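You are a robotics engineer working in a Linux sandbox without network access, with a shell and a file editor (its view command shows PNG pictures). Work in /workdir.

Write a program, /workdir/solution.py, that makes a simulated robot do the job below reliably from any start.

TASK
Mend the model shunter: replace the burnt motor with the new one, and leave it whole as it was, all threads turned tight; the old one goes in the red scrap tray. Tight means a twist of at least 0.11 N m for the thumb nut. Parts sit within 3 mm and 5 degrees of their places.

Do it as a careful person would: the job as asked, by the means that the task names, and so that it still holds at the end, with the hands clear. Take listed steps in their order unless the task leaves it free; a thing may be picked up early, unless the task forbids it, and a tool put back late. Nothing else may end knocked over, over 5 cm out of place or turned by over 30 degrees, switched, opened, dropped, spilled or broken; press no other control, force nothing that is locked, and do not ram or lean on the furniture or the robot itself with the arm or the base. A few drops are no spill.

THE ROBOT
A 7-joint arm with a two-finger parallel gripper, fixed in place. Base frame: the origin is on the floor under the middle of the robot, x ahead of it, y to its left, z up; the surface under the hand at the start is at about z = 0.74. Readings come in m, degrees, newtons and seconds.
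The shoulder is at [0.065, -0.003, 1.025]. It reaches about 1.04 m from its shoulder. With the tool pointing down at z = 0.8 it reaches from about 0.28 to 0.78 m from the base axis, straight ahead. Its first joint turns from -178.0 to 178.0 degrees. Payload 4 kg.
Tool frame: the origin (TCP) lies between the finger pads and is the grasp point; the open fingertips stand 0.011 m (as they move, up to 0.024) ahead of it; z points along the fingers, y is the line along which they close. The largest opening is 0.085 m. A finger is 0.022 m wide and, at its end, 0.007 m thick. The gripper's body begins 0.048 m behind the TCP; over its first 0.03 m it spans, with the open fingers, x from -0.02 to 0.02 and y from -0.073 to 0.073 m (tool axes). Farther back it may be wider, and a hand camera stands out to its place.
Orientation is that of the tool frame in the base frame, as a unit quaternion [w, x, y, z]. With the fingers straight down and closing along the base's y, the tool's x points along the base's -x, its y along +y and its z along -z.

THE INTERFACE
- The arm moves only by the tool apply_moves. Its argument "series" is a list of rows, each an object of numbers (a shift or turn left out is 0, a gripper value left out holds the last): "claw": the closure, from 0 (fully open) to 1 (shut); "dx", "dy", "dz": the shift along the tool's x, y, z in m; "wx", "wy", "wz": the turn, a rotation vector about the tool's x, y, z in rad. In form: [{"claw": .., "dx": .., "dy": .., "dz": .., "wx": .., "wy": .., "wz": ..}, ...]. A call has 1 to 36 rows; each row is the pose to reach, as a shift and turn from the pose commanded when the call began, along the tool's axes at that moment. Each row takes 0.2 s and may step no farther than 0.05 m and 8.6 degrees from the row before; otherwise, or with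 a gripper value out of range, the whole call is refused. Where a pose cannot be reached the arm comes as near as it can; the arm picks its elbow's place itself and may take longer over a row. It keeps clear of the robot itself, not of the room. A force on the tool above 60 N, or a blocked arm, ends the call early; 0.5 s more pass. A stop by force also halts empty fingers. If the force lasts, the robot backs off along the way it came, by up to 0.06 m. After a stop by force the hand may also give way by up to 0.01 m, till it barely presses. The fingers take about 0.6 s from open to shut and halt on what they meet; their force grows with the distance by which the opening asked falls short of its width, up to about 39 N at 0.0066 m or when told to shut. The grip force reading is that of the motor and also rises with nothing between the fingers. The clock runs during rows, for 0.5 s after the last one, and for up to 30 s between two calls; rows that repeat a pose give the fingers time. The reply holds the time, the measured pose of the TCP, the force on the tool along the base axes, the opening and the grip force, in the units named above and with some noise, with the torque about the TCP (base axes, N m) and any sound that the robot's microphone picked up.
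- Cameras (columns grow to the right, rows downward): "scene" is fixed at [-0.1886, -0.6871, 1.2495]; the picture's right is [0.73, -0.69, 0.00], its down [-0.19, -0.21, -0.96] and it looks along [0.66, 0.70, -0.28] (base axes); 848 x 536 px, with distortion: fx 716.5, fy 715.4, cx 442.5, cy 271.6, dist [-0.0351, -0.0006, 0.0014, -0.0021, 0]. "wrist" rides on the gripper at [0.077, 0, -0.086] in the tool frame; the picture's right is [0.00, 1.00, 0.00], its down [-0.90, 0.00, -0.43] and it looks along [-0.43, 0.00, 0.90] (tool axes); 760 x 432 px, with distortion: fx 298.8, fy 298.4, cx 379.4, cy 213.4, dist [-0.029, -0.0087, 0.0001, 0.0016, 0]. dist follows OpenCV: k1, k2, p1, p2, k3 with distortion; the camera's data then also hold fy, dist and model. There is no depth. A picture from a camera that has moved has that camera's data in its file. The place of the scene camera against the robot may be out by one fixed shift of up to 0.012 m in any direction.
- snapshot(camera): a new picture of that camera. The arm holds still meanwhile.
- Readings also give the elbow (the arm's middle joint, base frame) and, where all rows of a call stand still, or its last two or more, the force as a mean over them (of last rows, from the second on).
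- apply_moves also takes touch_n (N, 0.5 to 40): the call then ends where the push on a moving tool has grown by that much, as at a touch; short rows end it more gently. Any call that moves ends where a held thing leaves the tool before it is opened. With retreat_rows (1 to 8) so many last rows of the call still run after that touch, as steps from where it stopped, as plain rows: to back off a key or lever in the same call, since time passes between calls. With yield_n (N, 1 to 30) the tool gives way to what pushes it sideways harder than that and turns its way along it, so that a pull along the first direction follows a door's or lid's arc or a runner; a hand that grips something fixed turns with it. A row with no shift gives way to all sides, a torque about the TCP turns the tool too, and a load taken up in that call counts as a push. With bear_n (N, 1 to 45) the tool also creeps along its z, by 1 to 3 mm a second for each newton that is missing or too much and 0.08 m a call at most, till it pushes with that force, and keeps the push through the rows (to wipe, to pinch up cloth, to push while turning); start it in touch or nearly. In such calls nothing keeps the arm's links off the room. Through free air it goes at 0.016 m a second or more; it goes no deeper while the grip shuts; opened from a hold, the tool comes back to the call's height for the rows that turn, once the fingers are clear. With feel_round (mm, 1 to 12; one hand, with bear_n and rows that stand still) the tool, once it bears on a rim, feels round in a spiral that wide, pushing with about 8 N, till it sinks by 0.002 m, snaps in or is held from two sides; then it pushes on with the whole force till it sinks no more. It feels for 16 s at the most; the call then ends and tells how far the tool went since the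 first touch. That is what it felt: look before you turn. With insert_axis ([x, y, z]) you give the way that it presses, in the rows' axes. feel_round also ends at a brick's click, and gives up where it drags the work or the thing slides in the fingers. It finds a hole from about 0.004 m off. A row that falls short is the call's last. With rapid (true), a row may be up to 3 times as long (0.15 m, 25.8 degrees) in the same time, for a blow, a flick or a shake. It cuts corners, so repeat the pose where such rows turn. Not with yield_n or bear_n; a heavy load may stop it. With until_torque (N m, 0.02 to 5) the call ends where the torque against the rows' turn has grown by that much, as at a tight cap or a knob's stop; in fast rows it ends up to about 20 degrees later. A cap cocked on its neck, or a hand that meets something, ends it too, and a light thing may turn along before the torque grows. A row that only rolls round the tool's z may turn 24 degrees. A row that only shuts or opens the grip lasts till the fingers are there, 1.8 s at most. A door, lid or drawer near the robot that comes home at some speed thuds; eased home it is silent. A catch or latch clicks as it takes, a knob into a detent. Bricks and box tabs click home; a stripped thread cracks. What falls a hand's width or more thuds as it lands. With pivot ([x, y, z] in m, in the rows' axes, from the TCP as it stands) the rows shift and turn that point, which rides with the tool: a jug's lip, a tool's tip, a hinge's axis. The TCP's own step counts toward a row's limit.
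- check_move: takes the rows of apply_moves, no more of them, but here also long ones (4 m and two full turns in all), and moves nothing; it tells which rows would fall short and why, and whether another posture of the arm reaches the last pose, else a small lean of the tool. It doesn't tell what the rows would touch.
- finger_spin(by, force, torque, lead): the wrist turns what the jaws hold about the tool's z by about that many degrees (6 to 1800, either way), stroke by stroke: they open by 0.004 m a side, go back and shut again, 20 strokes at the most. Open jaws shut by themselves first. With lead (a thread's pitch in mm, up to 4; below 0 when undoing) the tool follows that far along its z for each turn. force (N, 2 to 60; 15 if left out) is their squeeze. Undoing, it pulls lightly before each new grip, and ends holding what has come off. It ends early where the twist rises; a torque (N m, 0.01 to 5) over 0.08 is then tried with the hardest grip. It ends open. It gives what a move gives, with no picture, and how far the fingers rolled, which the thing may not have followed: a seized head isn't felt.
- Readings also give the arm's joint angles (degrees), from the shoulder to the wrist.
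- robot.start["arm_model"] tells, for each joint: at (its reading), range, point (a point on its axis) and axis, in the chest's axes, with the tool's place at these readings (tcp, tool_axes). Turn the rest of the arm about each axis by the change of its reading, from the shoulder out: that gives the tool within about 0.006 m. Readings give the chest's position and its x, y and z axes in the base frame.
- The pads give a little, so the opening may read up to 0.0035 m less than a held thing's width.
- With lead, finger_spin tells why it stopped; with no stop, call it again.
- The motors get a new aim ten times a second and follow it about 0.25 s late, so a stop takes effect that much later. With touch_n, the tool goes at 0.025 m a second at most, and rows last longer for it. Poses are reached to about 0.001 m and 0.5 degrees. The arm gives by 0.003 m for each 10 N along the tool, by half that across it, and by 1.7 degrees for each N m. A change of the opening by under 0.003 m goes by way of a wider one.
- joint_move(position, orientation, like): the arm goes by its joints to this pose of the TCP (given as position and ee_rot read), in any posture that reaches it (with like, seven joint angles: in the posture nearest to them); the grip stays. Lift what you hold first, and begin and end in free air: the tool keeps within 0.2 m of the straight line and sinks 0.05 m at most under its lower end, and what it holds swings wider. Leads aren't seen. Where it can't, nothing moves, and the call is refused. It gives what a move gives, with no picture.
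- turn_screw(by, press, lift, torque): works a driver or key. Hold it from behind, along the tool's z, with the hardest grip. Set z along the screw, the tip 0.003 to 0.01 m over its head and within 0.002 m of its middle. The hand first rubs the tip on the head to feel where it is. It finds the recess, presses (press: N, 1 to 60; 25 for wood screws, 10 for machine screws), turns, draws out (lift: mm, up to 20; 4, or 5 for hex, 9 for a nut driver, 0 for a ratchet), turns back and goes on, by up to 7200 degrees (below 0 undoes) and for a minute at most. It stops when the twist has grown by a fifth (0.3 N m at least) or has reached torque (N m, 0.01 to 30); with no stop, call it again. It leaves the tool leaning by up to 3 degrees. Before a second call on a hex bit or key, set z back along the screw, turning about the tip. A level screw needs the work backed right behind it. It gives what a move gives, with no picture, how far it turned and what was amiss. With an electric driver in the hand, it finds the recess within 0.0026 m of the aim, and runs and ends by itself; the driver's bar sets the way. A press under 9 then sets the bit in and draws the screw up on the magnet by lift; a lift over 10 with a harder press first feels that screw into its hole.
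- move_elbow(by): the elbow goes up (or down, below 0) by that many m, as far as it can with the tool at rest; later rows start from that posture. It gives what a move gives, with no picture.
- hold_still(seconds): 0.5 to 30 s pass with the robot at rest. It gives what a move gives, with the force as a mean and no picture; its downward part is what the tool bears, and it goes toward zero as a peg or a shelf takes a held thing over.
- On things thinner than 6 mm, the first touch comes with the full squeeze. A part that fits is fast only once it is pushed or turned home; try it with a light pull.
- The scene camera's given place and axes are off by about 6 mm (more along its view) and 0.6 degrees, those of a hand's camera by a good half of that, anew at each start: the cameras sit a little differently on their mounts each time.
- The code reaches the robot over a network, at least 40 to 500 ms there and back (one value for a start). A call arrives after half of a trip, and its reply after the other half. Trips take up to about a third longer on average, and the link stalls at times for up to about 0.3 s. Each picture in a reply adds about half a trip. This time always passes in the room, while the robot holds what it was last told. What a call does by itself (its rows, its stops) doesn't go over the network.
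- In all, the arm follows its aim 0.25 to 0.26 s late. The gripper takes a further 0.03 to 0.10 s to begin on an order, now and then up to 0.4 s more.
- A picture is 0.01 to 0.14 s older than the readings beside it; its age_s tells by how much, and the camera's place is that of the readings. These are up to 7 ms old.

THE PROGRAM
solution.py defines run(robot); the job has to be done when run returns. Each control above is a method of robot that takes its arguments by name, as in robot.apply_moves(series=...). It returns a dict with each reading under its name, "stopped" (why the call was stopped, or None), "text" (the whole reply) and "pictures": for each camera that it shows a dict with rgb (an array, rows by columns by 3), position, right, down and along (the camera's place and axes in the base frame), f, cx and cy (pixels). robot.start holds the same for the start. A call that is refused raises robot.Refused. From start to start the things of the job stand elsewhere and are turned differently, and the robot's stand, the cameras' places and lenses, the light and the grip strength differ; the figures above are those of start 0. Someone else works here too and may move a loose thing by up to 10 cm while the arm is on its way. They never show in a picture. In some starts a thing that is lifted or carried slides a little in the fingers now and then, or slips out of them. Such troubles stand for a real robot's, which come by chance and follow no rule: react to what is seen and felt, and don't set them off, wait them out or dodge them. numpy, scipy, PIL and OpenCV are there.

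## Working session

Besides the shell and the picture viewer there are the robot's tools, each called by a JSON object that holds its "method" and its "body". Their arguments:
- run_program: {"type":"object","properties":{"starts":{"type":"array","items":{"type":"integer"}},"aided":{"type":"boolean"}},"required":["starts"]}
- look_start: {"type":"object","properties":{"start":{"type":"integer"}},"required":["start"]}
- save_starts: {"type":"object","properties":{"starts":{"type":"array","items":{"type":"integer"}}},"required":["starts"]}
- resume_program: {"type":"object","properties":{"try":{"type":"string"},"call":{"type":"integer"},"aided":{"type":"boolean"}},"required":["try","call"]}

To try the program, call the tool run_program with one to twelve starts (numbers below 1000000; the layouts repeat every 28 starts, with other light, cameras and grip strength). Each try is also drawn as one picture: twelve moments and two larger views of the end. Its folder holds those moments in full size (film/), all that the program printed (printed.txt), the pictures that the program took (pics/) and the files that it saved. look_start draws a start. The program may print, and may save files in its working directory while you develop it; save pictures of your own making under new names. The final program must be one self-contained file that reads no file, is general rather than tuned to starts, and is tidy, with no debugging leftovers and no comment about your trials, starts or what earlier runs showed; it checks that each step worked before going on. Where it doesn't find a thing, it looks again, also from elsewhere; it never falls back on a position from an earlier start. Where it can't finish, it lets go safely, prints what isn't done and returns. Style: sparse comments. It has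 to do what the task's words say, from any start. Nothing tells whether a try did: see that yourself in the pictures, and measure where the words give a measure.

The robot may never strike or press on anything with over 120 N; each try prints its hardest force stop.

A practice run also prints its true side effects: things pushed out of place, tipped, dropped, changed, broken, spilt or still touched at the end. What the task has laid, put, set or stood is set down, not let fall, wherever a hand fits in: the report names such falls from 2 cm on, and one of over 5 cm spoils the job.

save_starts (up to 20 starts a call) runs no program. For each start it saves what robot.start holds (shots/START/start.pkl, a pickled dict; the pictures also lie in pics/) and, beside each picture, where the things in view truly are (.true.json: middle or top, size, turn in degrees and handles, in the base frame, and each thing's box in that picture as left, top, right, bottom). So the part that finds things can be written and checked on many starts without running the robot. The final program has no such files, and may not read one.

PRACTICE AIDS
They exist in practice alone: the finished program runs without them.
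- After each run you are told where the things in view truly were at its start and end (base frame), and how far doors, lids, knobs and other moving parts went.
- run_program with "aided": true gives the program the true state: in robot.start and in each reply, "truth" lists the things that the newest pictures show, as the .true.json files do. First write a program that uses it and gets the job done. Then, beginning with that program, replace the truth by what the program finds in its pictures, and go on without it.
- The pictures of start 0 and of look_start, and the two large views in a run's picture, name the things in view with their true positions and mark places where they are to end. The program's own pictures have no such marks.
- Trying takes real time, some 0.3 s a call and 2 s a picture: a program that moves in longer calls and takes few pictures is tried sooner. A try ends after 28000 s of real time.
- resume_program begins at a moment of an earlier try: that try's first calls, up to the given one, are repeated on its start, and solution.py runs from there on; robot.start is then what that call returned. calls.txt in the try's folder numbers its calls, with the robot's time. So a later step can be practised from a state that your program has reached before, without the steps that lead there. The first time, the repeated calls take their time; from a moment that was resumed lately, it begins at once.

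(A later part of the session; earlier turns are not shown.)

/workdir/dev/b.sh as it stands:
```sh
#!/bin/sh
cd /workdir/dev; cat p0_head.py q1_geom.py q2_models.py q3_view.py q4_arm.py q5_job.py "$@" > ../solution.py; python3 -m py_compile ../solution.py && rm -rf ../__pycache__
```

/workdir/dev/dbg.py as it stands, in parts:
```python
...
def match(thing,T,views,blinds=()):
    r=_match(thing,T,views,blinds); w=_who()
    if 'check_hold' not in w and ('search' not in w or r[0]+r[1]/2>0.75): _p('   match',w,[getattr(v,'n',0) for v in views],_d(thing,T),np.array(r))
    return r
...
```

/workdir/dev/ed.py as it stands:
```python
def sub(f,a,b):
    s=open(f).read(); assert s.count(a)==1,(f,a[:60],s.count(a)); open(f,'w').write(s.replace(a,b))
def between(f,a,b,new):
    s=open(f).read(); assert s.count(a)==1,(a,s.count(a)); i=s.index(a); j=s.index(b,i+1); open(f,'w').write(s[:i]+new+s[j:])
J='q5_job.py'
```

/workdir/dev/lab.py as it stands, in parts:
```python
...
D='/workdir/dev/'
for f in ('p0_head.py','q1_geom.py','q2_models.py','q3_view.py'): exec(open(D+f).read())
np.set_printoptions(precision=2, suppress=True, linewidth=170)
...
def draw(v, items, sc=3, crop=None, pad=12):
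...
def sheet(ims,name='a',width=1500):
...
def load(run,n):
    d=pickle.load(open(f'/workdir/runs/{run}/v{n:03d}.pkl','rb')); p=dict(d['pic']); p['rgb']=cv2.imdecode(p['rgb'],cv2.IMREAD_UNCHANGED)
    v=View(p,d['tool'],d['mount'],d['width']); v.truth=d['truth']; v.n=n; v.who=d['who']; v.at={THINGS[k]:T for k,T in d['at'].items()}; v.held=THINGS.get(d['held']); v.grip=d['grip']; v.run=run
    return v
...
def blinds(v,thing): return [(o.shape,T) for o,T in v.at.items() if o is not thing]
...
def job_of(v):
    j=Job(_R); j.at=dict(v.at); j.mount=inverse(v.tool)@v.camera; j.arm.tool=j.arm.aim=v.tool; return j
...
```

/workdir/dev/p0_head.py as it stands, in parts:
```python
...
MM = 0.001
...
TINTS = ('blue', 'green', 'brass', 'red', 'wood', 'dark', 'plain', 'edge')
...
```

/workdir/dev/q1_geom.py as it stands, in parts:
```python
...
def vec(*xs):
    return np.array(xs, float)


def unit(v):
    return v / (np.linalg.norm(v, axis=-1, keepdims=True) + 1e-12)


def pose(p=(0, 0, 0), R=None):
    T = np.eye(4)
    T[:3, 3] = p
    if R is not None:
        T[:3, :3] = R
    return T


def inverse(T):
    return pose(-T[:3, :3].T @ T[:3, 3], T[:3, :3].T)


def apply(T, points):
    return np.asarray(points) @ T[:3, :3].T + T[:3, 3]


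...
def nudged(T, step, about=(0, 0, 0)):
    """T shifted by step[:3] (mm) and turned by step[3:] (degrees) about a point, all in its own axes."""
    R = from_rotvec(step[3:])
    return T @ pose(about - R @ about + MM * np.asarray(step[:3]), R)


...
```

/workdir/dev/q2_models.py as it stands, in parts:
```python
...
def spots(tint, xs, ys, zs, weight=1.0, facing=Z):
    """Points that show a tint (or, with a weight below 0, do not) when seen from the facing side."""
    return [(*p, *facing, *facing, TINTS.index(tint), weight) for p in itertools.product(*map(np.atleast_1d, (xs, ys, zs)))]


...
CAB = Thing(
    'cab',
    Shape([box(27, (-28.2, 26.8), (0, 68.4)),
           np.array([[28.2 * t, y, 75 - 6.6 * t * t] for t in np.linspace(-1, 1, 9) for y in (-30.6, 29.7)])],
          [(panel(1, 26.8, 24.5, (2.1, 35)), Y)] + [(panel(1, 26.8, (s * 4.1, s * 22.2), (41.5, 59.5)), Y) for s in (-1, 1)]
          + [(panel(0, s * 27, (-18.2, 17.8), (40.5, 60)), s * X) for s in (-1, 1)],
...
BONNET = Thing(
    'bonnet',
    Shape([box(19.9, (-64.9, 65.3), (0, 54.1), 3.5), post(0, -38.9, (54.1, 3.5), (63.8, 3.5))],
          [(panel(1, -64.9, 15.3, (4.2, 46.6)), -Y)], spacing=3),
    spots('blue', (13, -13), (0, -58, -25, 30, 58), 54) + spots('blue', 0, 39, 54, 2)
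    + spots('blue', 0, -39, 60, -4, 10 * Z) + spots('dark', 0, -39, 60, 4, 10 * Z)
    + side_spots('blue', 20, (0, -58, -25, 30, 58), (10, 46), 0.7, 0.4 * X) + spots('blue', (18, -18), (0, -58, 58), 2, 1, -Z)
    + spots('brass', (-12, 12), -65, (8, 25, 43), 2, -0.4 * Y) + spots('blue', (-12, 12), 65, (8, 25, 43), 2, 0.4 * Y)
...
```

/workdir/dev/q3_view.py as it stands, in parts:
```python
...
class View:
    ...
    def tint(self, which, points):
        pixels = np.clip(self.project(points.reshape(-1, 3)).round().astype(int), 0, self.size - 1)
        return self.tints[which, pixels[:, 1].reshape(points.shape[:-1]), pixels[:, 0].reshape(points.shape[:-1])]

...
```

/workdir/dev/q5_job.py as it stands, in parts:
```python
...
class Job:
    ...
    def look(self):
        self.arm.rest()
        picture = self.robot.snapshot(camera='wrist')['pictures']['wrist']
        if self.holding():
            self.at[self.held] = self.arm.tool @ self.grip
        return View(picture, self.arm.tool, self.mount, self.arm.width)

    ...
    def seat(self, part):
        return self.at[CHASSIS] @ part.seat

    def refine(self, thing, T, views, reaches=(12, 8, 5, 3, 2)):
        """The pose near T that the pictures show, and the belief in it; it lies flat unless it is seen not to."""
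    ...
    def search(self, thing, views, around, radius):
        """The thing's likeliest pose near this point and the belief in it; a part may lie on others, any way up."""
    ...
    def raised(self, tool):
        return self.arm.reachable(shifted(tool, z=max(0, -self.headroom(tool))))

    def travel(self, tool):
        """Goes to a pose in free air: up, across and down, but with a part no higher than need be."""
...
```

```bash
cd /workdir/dev; sed -n 361,700p q5_job.py
```

```text
            return self.raised(shifted(self.tray_pose() @ pose((-0.06, 0, 0)), z=0.13))
        x, y, z = apply(T, thing.shape.middle)
        headings = [heading(T @ self.choose_grasp(thing).tool)]
        if self.place(thing) != 'seat':
            headings += [self.arm.bearing(T) + twist for twist in (90, -90, 140, -140, 0)]
        wide = 0.03 * (thing in self.fallen)
        tools = [self.raised(hand_down(x, y, z + 0.08 + wide, h) @ pose((max(thing.size[2] / 2, wide), 0, 0))) for h in headings]
        return min(tools, key=lambda tool: self.hidden(thing, tool) + 0.15 * (tool is not tools[0]))

    # ------------------------------------------------------------ taking

    def reach_for(self, part, grasp):
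        """Lowers the open fingers round the part, and sees that it is still there."""
        T = self.at[part]
        tool = self.hand_at(grasp, T)
        depth = tip_ahead(grasp.width) - apply(inverse(tool), part.corners(T))[:, 2].min()
        above = self.arm.reachable(tool @ pose((0, 0, -depth - (0.04 if self.place(part) == 'astray' else 0.006))))
        self.travel(self.raised(above))
        self.arm.grip(min(OPEN, grasp.width + 0.018))
        short = 0
        if self.arm.feel(above, 4, 5 * MM) or self.arm.feel(tool, 4, 4 * MM):
            short = 2.5 * MM - (inverse(tool) @ self.arm.tool)[2, 3]
            self.arm.go(self.arm.tool @ pose((0, 0, -2.5 * MM)))
        self.misses += 1
        seen = T
        if self.hidden(part, self.arm.tool) < 0.5:
            views, blinds = [self.look()], self.blinds(part)
            seen = T if part is OLD_MOTOR and self.place(part) == 'seat' else fit(part, T, views, FLAT, (8, 5, 3, 2), blinds)
            if belief(part, seen, views, blinds) < -0.1 or apart(seen, T)[0] > 4 * MM:
                raise Trouble(f'the {part.name} has moved')
        if short > min(depth - 2 * MM, 0.014):
            raise Trouble(f'the fingers met something at the {part.name}')
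        self.at[part] = seen
        self.arm.settle(self.hand_at(grasp, seen) @ pose((0, 0, -short)))

    def close_on(self, width, squeeze=OPEN):
        self.arm.grip(max(0.0, width - squeeze))
        if not max(width - 0.012, 3 * MM) < self.arm.width < width + 4 * MM:
            raise Trouble('the fingers do not hold the part')

    def take(self, part, grasp):
        self.reach_for(part, grasp)
        aboard = self.aboard(part, self.at[part])
        if part is NUT and apart(self.at[NUT], self.seat(NUT))[0] < THREAD + 2 * MM:
            grasp = grasp_at(NUT, Z, Y)
            tool = self.unscrew()
        else:
            self.close_on(grasp.width)
            tool = self.arm.tool
        self.held, self.grasp, self.grip, self.span = part, grasp, squared(grasp, tool, self.at[part]), self.arm.width
        self.fallen.discard(part)
        self.draw_out((part.entry + 0.006) * Z if aboard else -0.04 * tool[:3, 2], 14 if part is CAB else 6)
        self.misses = 0
        self.arm.go(self.raised(self.arm.tool))
        self.check_hold(part, self.look())

    def draw_out(self, way, force):
        """Lifts the held part off its guides, or leaves it there if it sticks."""
        part, start = self.held, self.arm.tool
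        stuck = self.arm.feel(self.arm.reachable(shifted(start, *way)), force)
        if stuck and self.holding():
            stuck = self.arm.feel(self.arm.reachable(shifted(self.arm.tool, *way)), force, yield_n=2)
        self.arm.rest()
        self.keep_hold(part)
        if stuck or self.arm.force[2] < -3.5:
            self.arm.feel(start, force + 4)
            self.let_go()
            raise Trouble(f'the {part.name} is stuck')

    def holding(self):
        """Whether the hand still has its part; if not, the part is taken to have fallen straight down."""
        if self.held and self.arm.width < 0.6 * self.span:
            part, self.held = self.held, None
            T = self.arm.tool @ self.grip
            self.at[part] = part.lying(T, top_axis(T), TABLE + (part.seat[2, 3] if self.aboard(part, T) else 0))
            self.fallen.add(part)
        return self.held is not None

    def keep_hold(self, part):
        if not self.holding():
            raise Trouble(f'the {part.name} slipped out')

    def check_hold(self, part, view):
        """Measures how the part sits in the hand, where it may have slid down; tells whether that is clear."""
        self.keep_hold(part)
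        fits = []
        for slide, (slack, doubt) in itertools.product(np.arange(0, part.size.max() / 3, 4 * MM), ((HELD, 0), (SWIVELLED, 0.15))):
            T = fit(part, shifted(self.at[part], z=-slide), [view], slack, (8, 5, 3, 2))
            fits.append((T, belief(part, T, [view], []) - doubt - 0.08 * (slide > 0)))
        T, trust = max(fits, key=score)
        if trust > -0.2:
            self.at[part], self.grip = T, inverse(view.tool) @ T
        return trust > -0.2

    # ------------------------------------------------------------ putting

    def let_go(self):
        part, self.held = self.held, None
        self.at[part] = self.arm.tool @ self.grip
        self.arm.grip(min(OPEN, self.grasp.width + 0.018))

    def back_off(self):
        """Draws the open fingers up and away."""
        self.arm.feel(self.arm.tool @ pose((0, 0, -0.03)), 6, 5 * MM)
        self.arm.go(self.raised(self.arm.tool))

    def lowered(self, tool, floor):
        """The pose at the height where the held part meets this floor, or the fingers the table."""
        rooms = self.held.bottom(tool @ self.grip) - floor, hand_points(tool, self.grasp.width)[:, 2].min() + 2 * MM - TABLE
        return shifted(tool, z=-min(rooms))

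    def set_down(self, tool, floor):
        """Lowers the held part under this pose till it touches a surface at about this height."""
        part, tool = self.held, self.lowered(tool, floor)
        self.arm.go(shifted(tool, z=0.022))
        if not self.arm.feel(shifted(tool, z=5 * MM), 2.5, 5 * MM):
            self.arm.feel(shifted(tool, z=-0.015), 2.5, 1.5 * MM)
        self.keep_hold(part)
        T = self.arm.tool @ self.grip
        T = self.lay_flat(T) if part is BOARD and tilt(T) > 45 and self.grasp.up[1] else T
        self.let_go()
        self.at[part] = part.lying(T, top_axis(T), floor)
        if self.grasp.up[2] < 1:
            self.fallen.add(part)
        self.back_off()

    def lay_flat(self, T):
        """With the held board standing on its far end, brings the near end down; it swivels between the pads."""
        start, corners = self.arm.tool, self.held.corners(T)
        foot, pad = corners[corners[:, 2].argmin()], vec(0, 0, tip_ahead(self.span) - 5 * MM)
        arc = []
        for share in np.linspace(0, 1, 21)[1:]:
            swing = pose(foot, from_rotvec(start[:3, 1] * share * (tilt(T) - 8))) @ pose(-foot)
            arc.append(nudged(swing @ start, (0, 0, 0, 0, -share * (tilt(T) + 45), 0), pad))
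        self.arm.grip(self.span - MM)
        self.arm.follow(arc, touch_n=8)
        return swing @ T

    def free_spot(self, tool):
        """The hand's pose, turned like this one, over a bare place on the table near the held part's seat."""
        def free(T):
            corners = part.corners(T @ self.grip)
            margins = [(thing.corners(P), 0.08 if leaning else 0.06 if max(part.size[2], thing.size[2]) > 0.05 else 0.045)
                       for thing, P in self.others(part) if not self.aboard(thing, P)]
            if any(gap(corners, body) < margin for body, margin in margins) or self.clearance(part, T, self.grasp.width) < 0.01:
                return False
            low, high = corners.min(0) - 0.025, corners.max(0) + 0.025
            points = np.mgrid[low[0]:high[0]:8j, low[1]:high[1]:10j, TABLE:TABLE:1j].reshape(3, -1).T
            shown = [np.minimum(view.tint(TINTS.index('plain'), points), -view.tint(TINTS.index('edge'), points))
                     for view in itertools.chain(*self.surveys)]
            return (np.max(shown, axis=0) > 0).all()

        part, leaning = self.held, slant(tool) > 40
        seat = self.seat(part)
        wish = apply(seat, (0, part.bay[1], 0))[:2] - part.bay[0] * unit(seat[:2, 3])
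        places = [vec(x, y) for x in np.arange(0.34, 0.64, 0.01) for y in np.arange(-0.46, 0.48, 0.01)
                  if (0.6 if leaning else 0.36) < math.hypot(x, y) < 0.68]
        for x, y in sorted(places, key=lambda place: np.linalg.norm(place - wish)):
            bearing = self.arm.bearing(standing(x, y, 0))
            towards = bearing if leaning else bearing + 45 if self.grasp.up[2] < 1 else heading(seat) + 90
            T = self.lowered(pose((x, y, 1), turn('z', towards - heading(tool)) @ tool[:3, :3]), TABLE)
            if free(T):
                return T
        raise Trouble(f'there is no room for the {part.name}')

    def park(self):
        """Puts the held part aside; the thin board goes on the weight, where the fingers can get well round it."""
        part = self.held
        tool, floor = self.at[WEIGHT] @ inverse(self.grip), self.at[WEIGHT][2, 3] + WEIGHT.size[2]
        stacked = part is BOARD and self.grasp.up[2] == 1 and self.place(WEIGHT) == 'table' and abs(self.arm.twist(tool)) < 150
        if not stacked:
            tool, floor = self.free_spot(aligned(self.arm.tool, self.grip[:3, :3] @ self.grasp.up, Z, np.zeros(3))), TABLE
        self.travel(self.raised(self.lowered(tool, floor)))
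        self.keep_hold(part)
        self.set_down(tool, floor)

    def scrap(self):
        part = self.held
        for _ in range(4):
            self.travel(self.viewpoint(TRAY))
            still = self.find_tray([self.look()])
            self.keep_hold(part)
            if still:
                self.travel(self.raised(self.tray_pose()))
                if match(TRAY, self.at[TRAY], [self.look()], self.blinds(TRAY))[1] > 0.4:
                    self.keep_hold(part)
                    return self.set_down(self.tray_pose(), TABLE + 4 * MM)
        raise Trouble('the scrap tray is not seen clearly')

    def install(self):
        part = self.held
        self.travel(self.raised(self.seat(part) @ inverse(self.grip)))
        view = self.look()
        if not self.check_hold(part, view) or tilt(self.at[part]) > 4:
            raise Trouble(f'the {part.name} has shifted in the fingers')
        if match(CRADLE, self.at[CRADLE], [view], self.blinds(CRADLE))[0] < 0.3:
            raise Trouble('the shunter has moved')
        for x, y in ((0, 0), (1, 0), (-1, 0), (0, 1.3), (0, -1.3), (1, 2), (-1, -2), (-1, 2), (1, -2)):
            if self.insert(self.seat(part) @ pose((x * MM, y * MM, 0)) @ inverse(self.grip)):
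                if part is NUT:
                    self.screw_down()
                else:
                    self.let_go()
                self.at[part] = self.seat(part)
                return self.back_off()
        raise Trouble(f'the {part.name} does not go in')

    def insert(self, home):
        """Lowers the held part on to its guides; draws it out again unless it gets home."""
        part, above = self.held, shifted(home, z=self.held.entry + 4 * MM)
        depth = home[2, 3] + (THREAD if part is NUT else 0)
        self.arm.clicked = False
        if self.arm.feel(above, 4, 4 * MM):
            self.keep_hold(part)
            raise Trouble(f'something is in the way of the {part.name}')
        self.arm.feel(shifted(home, z=depth - home[2, 3] - 4 * MM), 4, 1.5 * MM)
        self.keep_hold(part)
        if self.arm.tool[2, 3] > depth + MM or part is CAB:
            self.arm.press(14 if part is CAB else 5)
            self.keep_hold(part)
        if self.arm.clicked if part is CAB else self.arm.tool[2, 3] < depth + 3.2 * MM:
            return True
        self.arm.feel(shifted(self.arm.tool, z=above[2, 3] - self.arm.tool[2, 3]), 14 if part is CAB else 6)
        self.keep_hold(part)
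        return False

    # ------------------------------------------------------------ the thumb nut

    def regrip_nut(self, twist, height, squeeze):
        """Takes the nut anew, with the wrist at this twist and the nut this high over its seat."""
        grasp = grasp_at(NUT, Z, Y)
        self.arm.grip(grasp.width + 0.012)
        back = 30 * round((twist - self.arm.twist(self.arm.tool)) / 30)
        if back:
            self.arm.roll(back, pace=20)
        self.at[NUT] = standing(*self.at[NUT][:2, 3], heading(self.arm.aim) - 90, self.seat(NUT)[2, 3] + np.clip(height, 0, THREAD))
        self.arm.settle(self.at[NUT] @ grasp.tool)
        self.close_on(grasp.width, squeeze)

    def unscrew(self):
        """Undoes the nut till it lifts off; gives the hand's pose at the last grip."""
        self.nut_tight = False
        height = max(0.0, self.at[NUT][2, 3] - self.seat(NUT)[2, 3])
        for stroke in range(22):
            self.regrip_nut(-90, height, OPEN)
            start, late = self.arm.tool, height > THREAD - 0.8 * PITCH
            height += PITCH / 360 * self.arm.roll(180, PITCH / 2 + 2 * MM * late, until_torque=0.15 if late and stroke else 0.4)
            if late and not self.arm.feel(shifted(self.arm.tool, z=8 * MM), 3) and self.arm.tool[2, 3] > start[2, 3] + 6 * MM:
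                return start
        raise Trouble('the thumb nut does not come off')

    def screw_down(self):
        """Runs the nut down in a light grip, which slips before the thread can suffer, then tightens it."""
        self.at[NUT], self.held = self.seat(NUT), None
        self.close_on(NUT.size[0], 2.5 * MM)
        height = THREAD
        for stroke in range(18):
            height += PITCH / 360 * self.arm.roll(-180, -PITCH / 2 - MM * (stroke < 2), until_torque=0.08)
            if (self.arm.stopped or height < -0.4 * PITCH) and self.tighten(height):
                self.nut_tight = height < 1.5 * PITCH
                break
            self.regrip_nut(90, height, 2.5 * MM)
        self.arm.grip(NUT.size[0] + 0.012)

    def tighten(self, height):
        """Turns the nut slowly in a firm grip; tells whether it has come to bear the full twist."""
        for _ in range(4):
            self.regrip_nut(90, height, OPEN)
            turned = self.arm.roll(-60, pace=1.7, until_torque=TIGHT)
            if not self.arm.stopped or turned > -8:
                break
        return bool(self.arm.stopped)

    # ------------------------------------------------------------ the whole

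    def bring(self, part, goal):
        """Moves the part to its seat, the table or the tray, and sees that it is there."""
        snag = 'it does not stay there'
        for _ in range(14):
            try:
                if self.shunter_in_doubt:
                    self.inspect_shunter()
                    self.shunter_in_doubt = False
                self.inspect(part)
                place = self.place(part)
                if place == goal and (self.nut_tight or (part, goal) != (NUT, 'seat')):
                    return
                grasp = self.choose_grasp(part, may_turn=goal != 'tray')
                square = place == 'table' and grasp.cost == 0 and slant(self.hand_at(grasp, self.at[part])) < 2
                self.take(part, grasp)
                if goal == 'tray':
                    self.scrap()
                elif goal == 'seat' and square:
                    self.install()
                else:
                    self.park()
            except Trouble as trouble:
                snag, self.shunter_in_doubt = trouble, True
                self.recover()
        raise Trouble(f'the {part.name} did not get to the {goal} ({snag})')

    def recover(self):
        """Ends with an empty hand, clear of everything."""
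        for _ in range(2):
            with contextlib.suppress(Trouble):
                if self.holding():
                    self.fallen.add(self.held)
                    return self.park()
        if self.holding():
            self.arm.feel(shifted(self.arm.tool, z=TABLE - self.arm.tool[2, 3]), 2.5, 4 * MM)
            self.let_go()
        self.arm.grip(min(OPEN, max(self.arm.width + 0.008, 0.03)) if self.arm.width > 2 * MM else 0)
        self.back_off()

    def mend(self):
        self.get_ready()
        if not any(self.calibrate() for _ in range(3)):
            raise Trouble('the shunter is not seen clearly')
        for thing in (TRAY, NEW_MOTOR):
            self.at[thing] = self.hunt(thing)
        while self.todo:
            self.bring(*self.todo[0])
            del self.todo[0]
        self.travel(hand_down(0.5, 0, 1.02, 90))


def run(robot):
    job = Job(robot)
    try:
        job.mend()
        print('The shunter is mended.')
    except (Trouble, robot.Refused) as trouble:
        with contextlib.suppress(Trouble, robot.Refused):
            job.recover()
        print(f'Stopped: {trouble}. Not done:', ', '.join(f'{part.name} to the {goal}' for part, goal in job.todo) or 'nothing')
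```

```bash
cd /workdir/dev; cat t17.py; cat sh.py; ls ../runs | tail -20; grep -n "LOOK 14[4-9]\|LOOK 15[0-3]" ../runs/020_start15*/log.txt
```

```text
exec(open('lab.py').read())
import collections
res=collections.defaultdict(list)
for r in sorted(glob.glob('/workdir/runs/018*')+glob.glob('/workdir/runs/019_start2*')+glob.glob('/workdir/runs/020*')):
    r=os.path.basename(r)
    for n,w in [(int(l.split()[3]),l.split()[4]) for l in log(r) if ' LOOK ' in l]:
        if 'check_hold<install' in w:
            v=load(r,n); j=job_of(v); res['hover '+v.held.name].append(match(CRADLE,j.at[CRADLE],[v],j.blinds(CRADLE))[0])
        if w.startswith('scrap'):
            v=load(r,n); j=job_of(v); res['tray'].append(j.refine(TRAY,j.at[TRAY],[v])[1])
        if w.startswith('reach_for'):
            v=load(r,n); j=job_of(v); th=min([t for t in j.at if t.is_part],key=lambda t:np.linalg.norm(apply(j.at[t],(0,0,t.tips))-apply(v.tool,(0,0,0.022)))); res['hid '+th.name].append(j.hidden(th,v.tool))
for k,a in sorted(res.items()): print(k,np.sort(a)[[0,1,len(a)//2,-2,-1]])
for ns in ((146,147),(148,149)):
    vs=[load('020_start15',n) for n in ns]; j=job_of(vs[0]); j.fallen.add(BONNET)
    T,b=j.search(BONNET,vs,(.544,-.29),0.08); print(ns,T[:3,3],T[:3,2],top_axis(T),round(b,2),[round(j.refine(BONNET,nudged(T,[0,0,0,*(180*a)],vec(0,0,.027)),vs)[1],2) for a in (X,Y,Z)])
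exec(open('lab.py').read())
r=sys.argv[1]; sc=float(sys.argv[2]); ims=[]
for n in map(int,sys.argv[3:]):
    v=load(r,n); im=cv2.resize(v.rgb[::-1,::-1,::-1].astype(np.uint8),None,fx=sc,fy=sc,interpolation=cv2.INTER_AREA); cv2.putText(im,str(n),(4,14),0,0.5,(0,255,0)); ims.append(im)
sheet(ims,width=1550)
013_start6
014_start12
015_start25
016_start25
017_start0
017_start25
017_start7
018_start0
019_start12
019_start15
019_start19
019_start2
019_start21
019_start26
019_start3
019_start6
020_start12
020_start15
020_start19
020_start6
2067:1612.9 #864 LOOK 144 reach_for<take<bring
2077:1624.0 #871 LOOK 145 check_hold<take<bring
2115:1653.1 #881 LOOK 146 look_twice<inspect<bring
2121:1662.8 #887 LOOK 147 look_twice<inspect<bring
2151:1678.6 #890 LOOK 148 look_twice<inspect<bring
2157:1686.9 #896 LOOK 149 look_twice<inspect<bring
2190:1705.0 #899 LOOK 150 look_twice<inspect<bring
2196:1712.3 #905 LOOK 151 look_twice<inspect<bring
2224:1728.1 #908 LOOK 152 look_twice<inspect<bring
2227:1731.3 #911 LOOK 153 look_twice<inspect<bring
```

```bash
cd /workdir/dev; cat > t18.py <<'E'
exec(open('lab.py').read())
ims=[]
for ns in ((146,147),(148,149)):
    vs=[load('020_start15',n) for n in ns]; j=job_of(vs[0]); j.fallen.add(BONNET)
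    T,b=j.search(BONNET,vs,(.544,-.29),0.08)
    print(ns,T[:3,3],T[:3,:3].round(2).tolist(),round(b,2), vs[0].truth.get('long bonnet'))
    for v in vs: ims.append(draw(v,[(BONNET.shape,T)],sc=1.5,pad=25))
sheet(ims)
E
python3 t18.py
```

```text
(146, 147) [ 0.53 -0.31  0.81] [[0.87, 0.0, 0.5], [-0.5, -0.0, 0.87], [-0.0, -1.0, 0.0]] 0.48 {'name': 'long bonnet', 'centre': [0.541, -0.295, 0.805], 'size': [0.13, 0.04, 0.064], 'yaw': 60.0, 'tilt': 90, 'foot_top_z': [0.74, 0.87]}
(148, 149) [ 0.56 -0.27  0.81] [[-0.86, -0.0, -0.51], [0.51, -0.0, -0.86], [0.0, -1.0, 0.0]] 0.37 {'name': 'long bonnet', 'centre': [0.541, -0.295, 0.805], 'size': [0.13, 0.04, 0.064], 'yaw': 60.0, 'tilt': 90, 'foot_top_z': [0.74, 0.87]}
```

View /workdir/v/a.png

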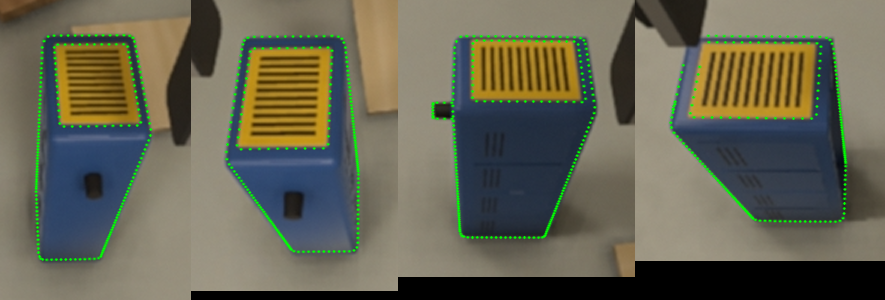

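```bash
cd /workdir/dev; cat > t18.py <<'E'
exec(open('lab.py').read())
ims=[]
for ns in ((146,147),):
    vs=[load('020_start15',n) for n in ns]; j=job_of(vs[0]); j.fallen.add(BONNET)
    T,b=j.search(BONNET,vs,(.544,-.29),0.08)
    T2,b2=j.refine(BONNET,nudged(T,[0,0,0,0,180,0],vec(0,0,.027)),vs)
    for P in (T,T2):
        print(P[:3,3]*1000,match(BONNET,P,vs,j.blinds(BONNET)))
        for v in vs:
            pts=apply(P,BONNET.spots); sh=v.tint(BONNET.tints,pts[None])[0]
            vis=((unit(v.eye-pts)[:,None]*(BONNET.facings@P[:3,:3].T)).sum(2).min(1)>0.15)
            print([(TINTS[t],(s*1000).round().astype(int).tolist(),w,round(float(x),1)) for t,s,w,x,k in zip(BONNET.tints,BONNET.spots,BONNET.weights,sh,vis) if k and x*w<0.5*abs(w)])
    for v in vs: ims.append(draw(v,[(BONNET.shape,T2)],sc=2,pad=25))
sheet(ims)
E
python3 t18.py
```

```text
[ 530.84 -312.77  805.3 ] (np.float64(0.7653749674336743), np.float64(0.9280494269945764))
[('blue', [18, 58, 2], np.float64(1.0), 0.1), ('blue', [26, -71, 14], np.float64(-1.0), -0.0)]
[('blue', [-26, -71, 40], np.float64(-1.0), -0.0)]
[ 556.71 -268.06  805.3 ] (np.float64(0.7036357937112787), np.float64(0.889935356185392))
[('blue', [-13, 58, 54], np.float64(1.0), -0.5), ('blue', [-26, -71, 40], np.float64(-1.0), -0.0)]
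[('blue', [13, 58, 54], np.float64(1.0), -0.3), ('blue', [-13, 30, 54], np.float64(1.0), 0.2), ('blue', [-13, 58, 54], np.float64(1.0), -0.8), ('blue', [0, 39, 54], np.float64(2.0), 0.4), ('blue', [26, -71, 14], np.float64(-1.0), -0.0)]
```

View /workdir/v/a.png

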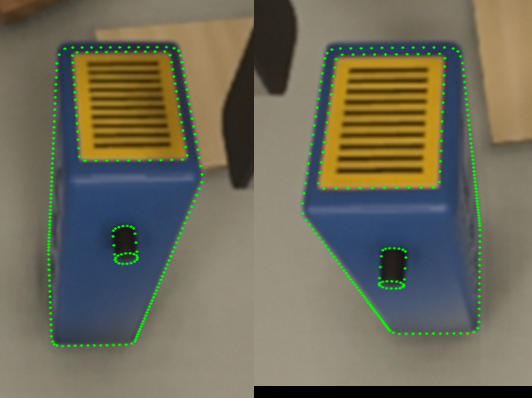

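```bash
cd /workdir/dev; cat > e.py <<'E'
exec(open('ed.py').read())
sub('q2_models.py',"spots('dark', 0, -39, 60, 4, 10 * Z)\n","spots('dark', 0, -39, 60, 4, 10 * Z) + spots('blue', 0, -39, -6, 8, -0.5 * Z)\n")
E
python3 e.py; cat > t18.py <<'E'
exec(open('lab.py').read())
for ns in ((146,147),(148,149),(150,151),(152,153)):
    vs=[load('020_start15',n) for n in ns]; j=job_of(vs[0]); j.fallen.add(BONNET)
    t=time.time(); T,b=j.search(BONNET,vs,(.544,-.29),0.08)
    print(ns,T[:3,3]*1000,round(b,2),round(j.refine(BONNET,nudged(T,[0,0,0,0,180,0],vec(0,0,.027)),vs)[1],2),round(time.time()-t,1))
E
python3 t18.py; ./b.sh dbg.py
```

```text
(146, 147) [ 556.71 -268.06  805.3 ] 0.4 0.28 10.4
(148, 149) [ 557.57 -267.77  805.3 ] 0.37 0.2 12.6
(150, 151) [ 556.69 -267.94  805.3 ] 0.38 0.24 8.3
(152, 153) [ 557.2  -267.64  805.3 ] 0.38 0.22 12.2
```

{"method": "run_program", "body": {"starts": [6,4,5,8,9,10,11,14], "aided": true}}

```text
start 6: the program ran to its end; ended at 1186 s after 703 calls; force stops 0; side effects: none; picture: runs/021_start6/film.png
truly, at the start (base frame, m): new motor middle [0.734, -0.251, 0.753], turned 87.0 degrees; long bonnet middle [0.705, 0.051, 0.824], turned -90.0 degrees; shunter cab middle [0.705, 0.141, 0.829], turned -90.0 degrees; red scrap tray top [0.707, 0.321, 0.744], turned -100.0 degrees
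truly, at the end (base frame, m): long bonnet middle [0.706, 0.051, 0.824], turned -90.0 degrees; shunter cab middle [0.706, 0.14, 0.829], turned -90.0 degrees; burnt motor middle [0.7, 0.318, 0.754], turned -154.0 degrees; red scrap tray top [0.707, 0.321, 0.744], turned -100.0 degrees; shunter chassis middle [0.706, 0.08, 0.798], turned -90.0 degrees; service cradle middle [0.705, 0.08, 0.762], turned -90.0 degrees; spares board middle [0.744, -0.181, 0.743], turned -99.0 degrees
The shunter is mended.
808 TROUBLE in draw_out the thumb nut slipped out
1046 TIGHTEN True -0.51 [-0.02, -0.01, -0.02]
time 1185.7 real 925 looks 109

start 4: the program ran to its end; ended at 1301 s after 739 calls; force stops 0; side effects: none; picture: runs/021_start4/film.png
truly, at the start (base frame, m): new motor middle [0.593, -0.218, 0.75], turned -49.0 degrees; long bonnet middle [0.655, 0.101, 0.824], turned -90.0 degrees; shunter cab middle [0.655, 0.191, 0.829], turned -90.0 degrees; red scrap tray top [0.675, 0.384, 0.744], turned -78.0 degrees
truly, at the end (base frame, m): long bonnet middle [0.656, 0.101, 0.824], turned -90.0 degrees; shunter cab middle [0.656, 0.19, 0.829], turned -90.0 degrees; burnt motor middle [0.669, 0.381, 0.754], turned -148.0 degrees; shunter chassis middle [0.656, 0.13, 0.798], turned -90.0 degrees; service cradle middle [0.655, 0.13, 0.762], turned -90.0 degrees; spares board middle [0.755, -0.131, 0.743], turned -107.0 degrees
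The shunter is mended.
820 TROUBLE in reach_for the thumb nut has moved
1157 TIGHTEN True -0.06 [0.01, 0.02, -0.19]
time 1300.6 real 946 looks 117

start 5: the program ran to its end; ended at 1109 s after 618 calls; force stops 0; side effects: none; picture: runs/021_start5/film.png
truly, at the start (base frame, m): new motor middle [0.601, -0.151, 0.75], turned -14.0 degrees; long bonnet middle [0.655, 0.151, 0.824], turned -90.0 degrees; shunter cab middle [0.655, 0.241, 0.829], turned -90.0 degrees; red scrap tray top [0.698, 0.416, 0.744], turned -90.0 degrees; spares board middle [0.721, -0.122, 0.743], turned -68.0 degrees
truly, at the end (base frame, m): long bonnet middle [0.655, 0.151, 0.824], turned -90.0 degrees; shunter cab middle [0.656, 0.241, 0.829], turned -90.0 degrees; burnt motor middle [0.692, 0.411, 0.754], turned -147.0 degrees; red scrap tray top [0.698, 0.416, 0.744], turned -90.0 degrees; shunter chassis middle [0.655, 0.18, 0.798], turned -90.0 degrees; service cradle middle [0.655, 0.18, 0.762], turned -90.0 degrees; spares board middle [0.721, -0.122, 0.743], turned -68.0 degrees
The shunter is mended.
969 TIGHTEN True -0.15 [-0.02, 0.01, -0.06]
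time 1108.5 real 858 looks 104

start 8: the program ran to its end; ended at 1188 s after 694 calls; force stops 0; side effects: none; picture: runs/021_start8/film.png
truly, at the start (base frame, m): new motor middle [0.65, -0.371, 0.75], turned -46.0 degrees; long bonnet middle [0.705, -0.149, 0.824], turned -90.0 degrees; shunter cab middle [0.705, -0.059, 0.829], turned -90.0 degrees; red scrap tray top [0.785, 0.185, 0.744], turned -69.0 degrees; shunter chassis middle [0.705, -0.12, 0.798], turned -90.0 degrees
truly, at the end (base frame, m): long bonnet middle [0.705, -0.149, 0.824], turned -90.0 degrees; shunter cab middle [0.705, -0.059, 0.829], turned -90.0 degrees; burnt motor middle [0.776, 0.183, 0.754], turned -166.0 degrees; red scrap tray top [0.785, 0.185, 0.744], turned -69.0 degrees; shunter chassis middle [0.705, -0.119, 0.798], turned -90.0 degrees; service cradle middle [0.705, -0.12, 0.762], turned -90.0 degrees; scrap tray middle [0.785, 0.185, 0.752], turned -69.0 degrees
The shunter is mended.
758 TROUBLE in reach_for the ballast weight has moved
1046 TIGHTEN True -0.41 [0.04, -0.01, 0.07]
time 1188.2 real 922 looks 109

start 9: the program ran to its end; ended at 1259 s after 662 calls; force stops 0; side effects: none; picture: runs/021_start9/film.png
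truly, at the start (base frame, m): new motor middle [0.648, -0.144, 0.756], turned 41.0 degrees; long bonnet middle [0.655, 0.051, 0.824], turned -90.0 degrees; shunter cab middle [0.655, 0.141, 0.829], turned -90.0 degrees; red scrap tray top [0.687, 0.376, 0.744], turned -85.0 degrees; shunter chassis middle [0.655, 0.08, 0.798], turned -90.0 degrees; service cradle middle [0.655, 0.08, 0.762], turned -90.0 degrees
truly, at the end (base frame, m): long bonnet middle [0.656, 0.051, 0.824], turned -90.0 degrees; shunter cab middle [0.655, 0.14, 0.829], turned -90.0 degrees; burnt motor middle [0.681, 0.372, 0.754], turned -149.0 degrees; red scrap tray top [0.687, 0.376, 0.744], turned -85.0 degrees; shunter chassis middle [0.656, 0.08, 0.798], turned -90.0 degrees; service cradle middle [0.655, 0.08, 0.762], turned -90.0 degrees; spares board middle [0.688, -0.191, 0.743], turned -90.0 degrees; shunter leaflet middle [0.889, 0.081, 0.873], turned -85.0 degrees
The shunter is mended.
1029 TIGHTEN True -0.06 [-0.02, 0.05, -0.17]
1159 TROUBLE in insert something is in the way of the cab
time 1259.1 real 926 looks 109

start 10: the program ran to its end; ended at 1502 s after 696 calls; force stops 0; side effects: none; picture: runs/021_start10/film.png
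truly, at the start (base frame, m): new motor middle [0.601, -0.292, 0.75], turned -42.0 degrees; long bonnet middle [0.655, 0.001, 0.824], turned -90.0 degrees; shunter cab middle [0.655, 0.091, 0.829], turned -90.0 degrees; red scrap tray top [0.688, 0.282, 0.744], turned -58.0 degrees
truly, at the end (base frame, m): long bonnet middle [0.655, 0.001, 0.824], turned -90.0 degrees; shunter cab middle [0.655, 0.09, 0.829], turned -90.0 degrees; burnt motor middle [0.681, 0.279, 0.754], turned -156.0 degrees; red scrap tray top [0.688, 0.282, 0.744], turned -58.0 degrees; shunter chassis middle [0.655, 0.03, 0.798], turned -90.0 degrees; service cradle middle [0.655, 0.03, 0.762], turned -90.0 degrees; scrap tray middle [0.688, 0.282, 0.752], turned -58.0 degrees; spares board middle [0.72, -0.276, 0.743], turned -83.0 degrees
The shunter is mended.
766 TROUBLE in reach_for the new motor has moved
1323 TIGHTEN True -0.07 [0.0, 0.02, -0.15]
time 1501.5 real 1011 looks 109

start 11: the program ran to its end; ended at 1196 s after 616 calls; force stops 0; side effects: none; picture: runs/021_start11/film.png
truly, at the start (base frame, m): new motor middle [0.729, -0.137, 0.756], turned 91.0 degrees; long bonnet middle [0.655, 0.101, 0.824], turned -90.0 degrees; shunter cab middle [0.655, 0.191, 0.829], turned -90.0 degrees; red scrap tray top [0.7, 0.39, 0.744], turned -77.0 degrees; shunter chassis middle [0.655, 0.13, 0.798], turned -90.0 degrees; service cradle middle [0.655, 0.13, 0.762], turned -90.0 degrees
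truly, at the end (base frame, m): long bonnet middle [0.656, 0.101, 0.824], turned -90.0 degrees; shunter cab middle [0.655, 0.19, 0.829], turned -90.0 degrees; burnt motor middle [0.693, 0.388, 0.754], turned -148.0 degrees; red scrap tray top [0.7, 0.39, 0.744], turned -77.0 degrees; shunter chassis middle [0.656, 0.13, 0.798], turned -90.0 degrees; service cradle middle [0.655, 0.13, 0.762], turned -90.0 degrees; spares board middle [0.715, -0.172, 0.743], turned -64.0 degrees
The shunter is mended.
1036 TIGHTEN True -0.05 [-0.05, -0.02, -0.1]
time 1196.0 real 862 looks 98

start 14: the program ran to its end; ended at 1292 s after 623 calls; force stops 0; side effects: none; picture: runs/021_start14/film.png
truly, at the start (base frame, m): new motor middle [0.707, -0.188, 0.756], turned -128.0 degrees; long bonnet middle [0.705, 0.001, 0.824], turned -90.0 degrees; shunter cab middle [0.705, 0.091, 0.829], turned -90.0 degrees; red scrap tray top [0.706, 0.334, 0.744], turned -102.0 degrees; spares board middle [0.705, -0.241, 0.743], turned -93.0 degrees
truly, at the end (base frame, m): long bonnet middle [0.706, 0.001, 0.824], turned -90.0 degrees; shunter cab middle [0.706, 0.091, 0.829], turned -90.0 degrees; burnt motor middle [0.702, 0.331, 0.754], turned -153.0 degrees; red scrap tray top [0.706, 0.334, 0.744], turned -102.0 degrees; shunter chassis middle [0.706, 0.03, 0.798], turned -90.0 degrees; service cradle middle [0.705, 0.03, 0.762], turned -90.0 degrees; spares board middle [0.705, -0.241, 0.743], turned -93.0 degrees
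The shunter is mended.
1121 TIGHTEN True -0.15 [0.02, -0.02, -0.03]
time 1291.9 real 911 looks 98
```

```bash
cd /workdir/runs; for r in 021*; do echo == $r; grep "SEEN" $r/log.txt | awk '/SEEN seat/' | tail -6 | sed -e 's/.*SEEN seat //' -e 's/| shunter.*//' -e 's/| chassis.*//' | cut -c1-120; done | head -70
```

```text
== 021_start10
new motor [655.2, -7.0, 792.0] h0.3 t0.0 ERR [0.2, 0.1, -0.0] 0.3 truetilt 0 
circuit board [655.1, 4.9, 812.0] h0.1 t0.0 ERR [0.1, -0.3, -0.0] 0.1 truetilt 0 
ballast weight [655.1, 29.9, 817.0] h0.6 t0.0 ERR [0.1, -0.1, -0.0] 0.6 truetilt 0 
thumb nut [654.2, 45.7, 828.0] h0.6 t0.0 ERR [-0.8, -0.3, -0.0] 0.0 truetilt 0 
bonnet [654.6, 0.6, 792.0] h0.9 t0.0 ERR [-0.4, -0.2, -0.0] -0.1 truetilt 0 
cab [654.7, 94.5, 792.0] h0.4 t0.0 ERR [-0.3, 0.1, -0.0] 0.4 truetilt 0 
== 021_start11
new motor [655.8, 93.0, 792.0] h0.0 t0.0 ERR [-0.2, 0.1, -0.0] 0.0 truetilt 0 
circuit board [656.1, 104.7, 812.0] h0.1 t0.0 ERR [0.1, -0.5, -0.0] 0.1 truetilt 0 
ballast weight [655.6, 129.6, 817.0] h-0.0 t0.0 ERR [-0.4, -0.4, -0.0] -0.0 truetilt 0 
thumb nut [655.4, 145.2, 828.0] h0.2 t0.0 ERR [0.4, -0.8, -0.0] 0.0 truetilt 0 
bonnet [655.9, 100.4, 792.0] h0.2 t0.0 ERR [-0.1, -0.4, -0.0] 0.2 truetilt 0 
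cab [655.6, 194.0, 792.0] h0.1 t0.0 ERR [0.6, -0.4, -0.0] 0.1 truetilt 0 
== 021_start14
new motor [705.7, -5.9, 792.0] h-0.1 t0.0 ERR [0.7, 0.2, -0.0] -0.1 truetilt 0 
circuit board [706.4, 4.1, 812.0] h-0.2 t0.0 ERR [0.4, -0.1, -0.0] -0.2 truetilt 0 
ballast weight [705.9, 29.6, 817.0] h-0.1 t0.0 ERR [-0.1, -0.4, -0.0] -0.1 truetilt 0 
thumb nut [705.6, 46.5, 828.0] h-0.3 t0.0 ERR [0.6, 0.5, -0.0] 0.0 truetilt 0 
bonnet [705.9, 0.6, 792.0] h-0.3 t0.0 ERR [-0.1, -0.2, -0.0] -0.3 truetilt 0 
cab [704.9, 95.1, 792.0] h-0.4 t0.0 ERR [-1.1, -0.3, -0.0] -0.4 truetilt 0 
== 021_start4
new motor [656.0, 92.8, 792.0] h0.4 t0.0 ERR [1.0, -0.1, -0.0] 0.4 truetilt 0 
circuit board [656.2, 104.7, 812.0] h0.3 t0.0 ERR [0.2, 0.5, -0.0] 0.3 truetilt 0 
ballast weight [655.7, 130.2, 817.0] h0.4 t0.0 ERR [-0.3, 0.2, -0.0] 0.4 truetilt 0 
thumb nut [655.8, 145.5, 828.0] h0.3 t0.0 ERR [-0.2, -0.5, -0.0] -0.0 truetilt 0 
bonnet [656.0, 100.4, 792.0] h0.4 t0.0 ERR [-0.0, -0.4, -0.0] 0.4 truetilt 0 
cab [655.7, 194.3, 792.0] h0.3 t0.0 ERR [-0.3, -0.1, -0.0] 0.3 truetilt 0 
== 021_start5
new motor [655.8, 142.9, 792.0] h-0.1 t0.0 ERR [-0.2, 0.0, -0.0] -0.1 truetilt 0 
circuit board [655.4, 154.9, 812.0] h0.2 t0.0 ERR [0.4, -0.3, -0.0] 0.2 truetilt 0 
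ballast weight [655.9, 180.3, 817.0] h0.1 t0.0 ERR [-0.1, -0.7, -0.0] 0.1 truetilt 0 
thumb nut [655.4, 196.1, 828.0] h-0.0 t0.0 ERR [0.4, 0.1, -0.0] -0.0 truetilt 0 
bonnet [655.1, 151.4, 792.0] h0.2 t0.0 ERR [0.1, -0.4, -0.0] 0.2 truetilt 0 
cab [655.4, 245.0, 792.0] h0.0 t0.0 ERR [-0.6, -0.4, -0.0] 0.0 truetilt 0 
== 021_start6
new motor [706.3, 43.0, 792.0] h0.1 t0.0 ERR [0.3, 0.1, -0.0] 0.1 truetilt 0 
circuit board [705.7, 54.6, 812.0] h0.6 t0.0 ERR [-0.3, -0.6, -0.0] 0.6 truetilt 0 
ballast weight [705.7, 79.7, 817.0] h0.2 t0.0 ERR [-0.3, -0.3, -0.0] 0.2 truetilt 0 
thumb nut [705.8, 95.6, 828.0] h0.3 t0.0 ERR [-0.2, -0.4, -0.0] -0.0 truetilt 0 
bonnet [706.2, 50.3, 792.0] h0.6 t0.0 ERR [0.2, 0.5, -0.0] 0.6 truetilt 0 
cab [706.0, 144.4, 792.0] h0.4 t0.0 ERR [0.0, -0.0, -0.0] 0.4 truetilt 0 
== 021_start8
new motor [704.7, -156.5, 792.0] h0.2 t0.0 ERR [-0.3, -0.4, -0.0] 0.2 truetilt 0 
circuit board [705.4, -144.5, 812.0] h-0.1 t0.0 ERR [-0.6, 0.3, -0.0] -0.1 truetilt 0 
ballast weight [705.6, -119.0, 817.0] h0.2 t0.0 ERR [-0.4, -0.0, -0.0] 0.2 truetilt 0 
thumb nut [704.9, -103.5, 828.0] h-0.4 t0.0 ERR [-0.1, -0.5, -0.0] -0.0 truetilt 0 
bonnet [705.1, -149.1, 792.0] h-0.1 t0.0 ERR [0.1, 0.1, -0.0] -0.1 truetilt 0 
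cab [705.0, -54.5, 792.0] h-0.2 t0.0 ERR [0.0, 0.1, -0.0] -0.2 truetilt 0 
== 021_start9
new motor [655.6, 43.1, 792.0] h0.4 t0.0 ERR [0.6, 0.2, -0.0] 0.4 truetilt 0 
circuit board [655.9, 54.4, 812.0] h0.5 t0.0 ERR [-0.1, 0.2, -0.0] 0.5 truetilt 0 
ballast weight [655.3, 79.9, 817.0] h0.6 t0.0 ERR [0.3, -0.1, -0.0] 0.6 truetilt 0 
thumb nut [655.5, 96.0, 828.0] h0.7 t0.0 ERR [0.5, -0.0, -0.0] -0.0 truetilt 0 
bonnet [656.2, 51.2, 792.0] h0.9 t0.0 ERR [0.2, 0.4, -0.0] 0.9 truetilt 0 
cab [655.4, 144.8, 792.0] h0.6 t0.0 ERR [0.4, 0.4, -0.0] 0.6 truetilt 0 
```

```bash
cd /workdir/runs; for r in 021_start6 021_start8 021_start14; do echo == $r; grep -B12 "TIGHTEN" $r/log.txt | grep "roll<" | cut -c1-220; done; grep -B14 -A3 "something is in the way" 021_start9/log.txt | cut -c1-200
```

```text
== 021_start6
1030.2 #611 roll<screw_down<install [705.9, 95.2, 852.7] h-89.7 t0.2 F [-0.5, -0.5, 0.1] T [0.03, 0.01, -0.03] w25.8 g8.3 j3=-22 j7=-107 
1034.8 #613 roll<regrip_nut<tighten [706.5, 95.5, 853.1] h90.6 t0.2 F [-0.1, -0.6, 0.2] T [0.01, -0.03, -0.03] w37.6 g0.2 j3=-55 j7=61 
1041.2 #616 roll<tighten<screw_down [705.8, 95.4, 854.2] h72.3 t0.2 F [-0.3, -0.1, 0.6] T [-0.03, 0.04, -0.12] w24.9 g31.5 j3=-51 j7=44 stopped in row 12: the torque grew by the amount asked; the commanded 
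1043.6 #618 roll<regrip_nut<tighten [705.4, 95.1, 854.2] h102.8 t0.0 F [0.2, -0.3, 0.2] T [0.0, 0.01, 0.01] w37.2 g0.0 j3=-57 j7=72 
1046.0 #620 roll<tighten<screw_down [705.9, 95.2, 854.3] h99.7 t0.0 F [0.1, -0.8, -0.5] T [-0.02, -0.01, -0.02] w25.0 g32.2 j3=-56 j7=69 stopped in row 3: the torque grew by the amount asked; the commanded p
== 021_start8
1027.9 #601 roll<regrip_nut<screw_down [704.6, -103.1, 853.8] h90.4 t0.2 F [-0.2, -0.9, 0.0] T [0.02, 0.02, -0.01] w38.0 g0.0 j3=-55 j7=78 
1034.2 #603 roll<screw_down<install [704.1, -102.6, 853.0] h-54.7 t0.4 F [-2.3, 0.7, -0.1] T [0.02, 0.06, -0.01] w25.1 g5.4 j3=-22 j7=-55 stopped in row 14: the torque grew by the amount asked; the commanded 
1038.4 #605 roll<regrip_nut<tighten [704.6, -103.0, 853.9] h95.4 t0.4 F [-0.1, -0.8, 0.3] T [0.04, 0.05, 0.0] w37.2 g0.0 j3=-54 j7=83 
1042.6 #607 roll<tighten<screw_down [705.0, -102.9, 853.7] h86.6 t0.4 F [0.6, 1.4, 0.7] T [0.03, 0.0, 0.02] w25.6 g24.0 j3=-53 j7=75 stopped in row 6: the torque grew by the amount asked; the commanded p
1045.7 #610 roll<tighten<screw_down [705.0, -102.9, 853.8] h85.7 t0.4 F [-0.3, 0.4, 0.6] T [0.04, -0.01, 0.07] w25.4 g23.9 j3=-52 j7=74 stopped in row 3: the torque grew by the amount asked; the commanded p
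== 021_start14
1104.7 #534 roll<screw_down<install [705.1, 46.3, 853.7] h38.9 t0.4 F [1.3, -1.7, 0.9] T [-0.04, -0.03, 0.03] w25.6 g6.8 j3=-43 j7=16 stopped in row 6: the torque grew by the amount asked; the commanded p
1108.2 #536 roll<regrip_nut<tighten [704.0, 46.6, 852.8] h98.9 t0.5 F [-0.2, -0.7, -0.3] T [0.0, 0.0, -0.03] w37.0 g0.0 j3=-57 j7=71 
1116.5 #540 roll<tighten<screw_down [705.3, 46.3, 854.7] h87.7 t0.2 F [0.1, 0.2, 0.1] T [0.01, 0.0, -0.04] w25.0 g27.3 j3=-55 j7=61 stopped in row 8: the torque grew by the amount asked; the commanded p
1121.2 #543 roll<tighten<screw_down [705.3, 46.3, 854.8] h86.4 t0.2 F [-0.4, 1.1, 0.7] T [0.02, -0.02, -0.03] w25.4 g27.1 j3=-55 j7=60 stopped in row 3: the torque grew by the amount asked; the commanded p
1145.7 #608 glide<go<take [490.4, 310.0, 865.7] h90.2 t0.3 F [-0.4, -0.6, -0.6] T [0.0, -0.01, 0.03] w55.5 g32.6 j3=10 j7=61 
1147.0 #609 rest<look<take [490.5, 310.0, 865.4] h90.2 t0.3 F [0.3, 0.05, -0.67] T [0.02, -0.03, 0.03] w55.5 g33.1 j3=10 j7=61 
1147.0 #610 LOOK 99 take<bring<mend
1147.0 #610 >> check_hold cab
1147.0 #610 HOLD True [ 0.12  0.18 65.79] [-0.   -0.16  0.  ] cab [490.6, 310.4, 799.6] h0.2 t0.1 ERR [-0.4, 0.0, -0.4] 0.2 truetilt 0
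1147.0 #610 >> install
1153.5 #611 glide<travel<install [654.3, 144.0, 932.8] h90.6 t0.3 F [-0.1, 0.0, 0.0] T [-0.01, 0.03, 0.01] w55.5 g32.8 j3=10 j7=82 
1154.8 #612 rest<look<install [654.2, 144.2, 933.1] h90.6 t0.4 F [0.07, 0.13, -0.52] T [-0.05, 0.02, 0.02] w55.5 g32.3 j3=10 j7=82 
1154.8 #613 LOOK 100 install<bring<mend
1154.8 #613 >> check_hold cab
1154.8 #613 HOLD True [ 0.13  0.16 65.77] [-0.   -0.16  0.  ] cab [654.2, 144.7, 867.3] h0.6 t0.2 ERR [0.2, 0.3, 0.3] -0.4 truetilt 0
1154.8 #613    match install<bring<mend [100] cradle [655.0, 80.0, 740.0] h0.5 t0.0 ERR [0.0, -0.0, -0.0] 0.5 truetilt 0 [0.73 0.65]
1154.8 #613 >> insert
1158.6 #614 feel<insert<install [654.1, 144.0, 911.1] h90.6 t0.3 F [0.6, -0.1, 0.3] T [0.01, -0.02, -0.01] w55.5 g32.7 j3=11 j7=82 stopped in row 8: the force on the tool changed by as much as was ask
1158.6 #614 ** TROUBLE in insert something is in the way of the cab
1158.6 #614 >> recover
1158.6 #614 >> park
1163.9 #615 glide<travel<park [490.3, 310.0, 865.0] h90.7 t0.2 F [-1.0, -0.3, -0.3] T [-0.02, -0.03, -0.06] w55.5 g32.5 j3=10 j7=61 
```

```bash
cd /workdir/dev; cat > e.py <<'E'
exec(open('ed.py').read())
sub(J,"""        self.travel(self.raised(self.seat(part) @ inverse(self.grip)))
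        view = self.look()""","""        behind_bonnet = pose((0, 3 * MM * (part is CAB), 0))
        self.travel(self.raised(self.seat(part) @ behind_bonnet @ inverse(self.grip)))
        view = self.look()""")
E
python3 e.py; ./b.sh dbg.py; python3 - <<'E'
import pickle,glob
f=sorted(glob.glob('/workdir/runs/021_start6/v*.pkl'))
for x in f[-30:]:
    d=pickle.load(open(x,'rb'))
    if 'thumb nut' in d['truth']: t=d['truth']['thumb nut']
print(t)
E
ls /workdir/runs/021_start6 | grep -v "^v"; du -sh /workdir/runs; df -h /workdir | tail -1; nproc
```

```text
{'name': 'thumb nut', 'centre': [0.706, 0.096, 0.834], 'size': [0.026, 0.026, 0.012], 'yaw': 85.0, 'tilt': 0, 'foot_top_z': [0.828, 0.84]}
calls.txt
film
film.png
log.txt
pics
printed.txt
solution.py
3.9G	/workdir/runs
/dev/vda        252G  5.3G   76G   7% /
2
```

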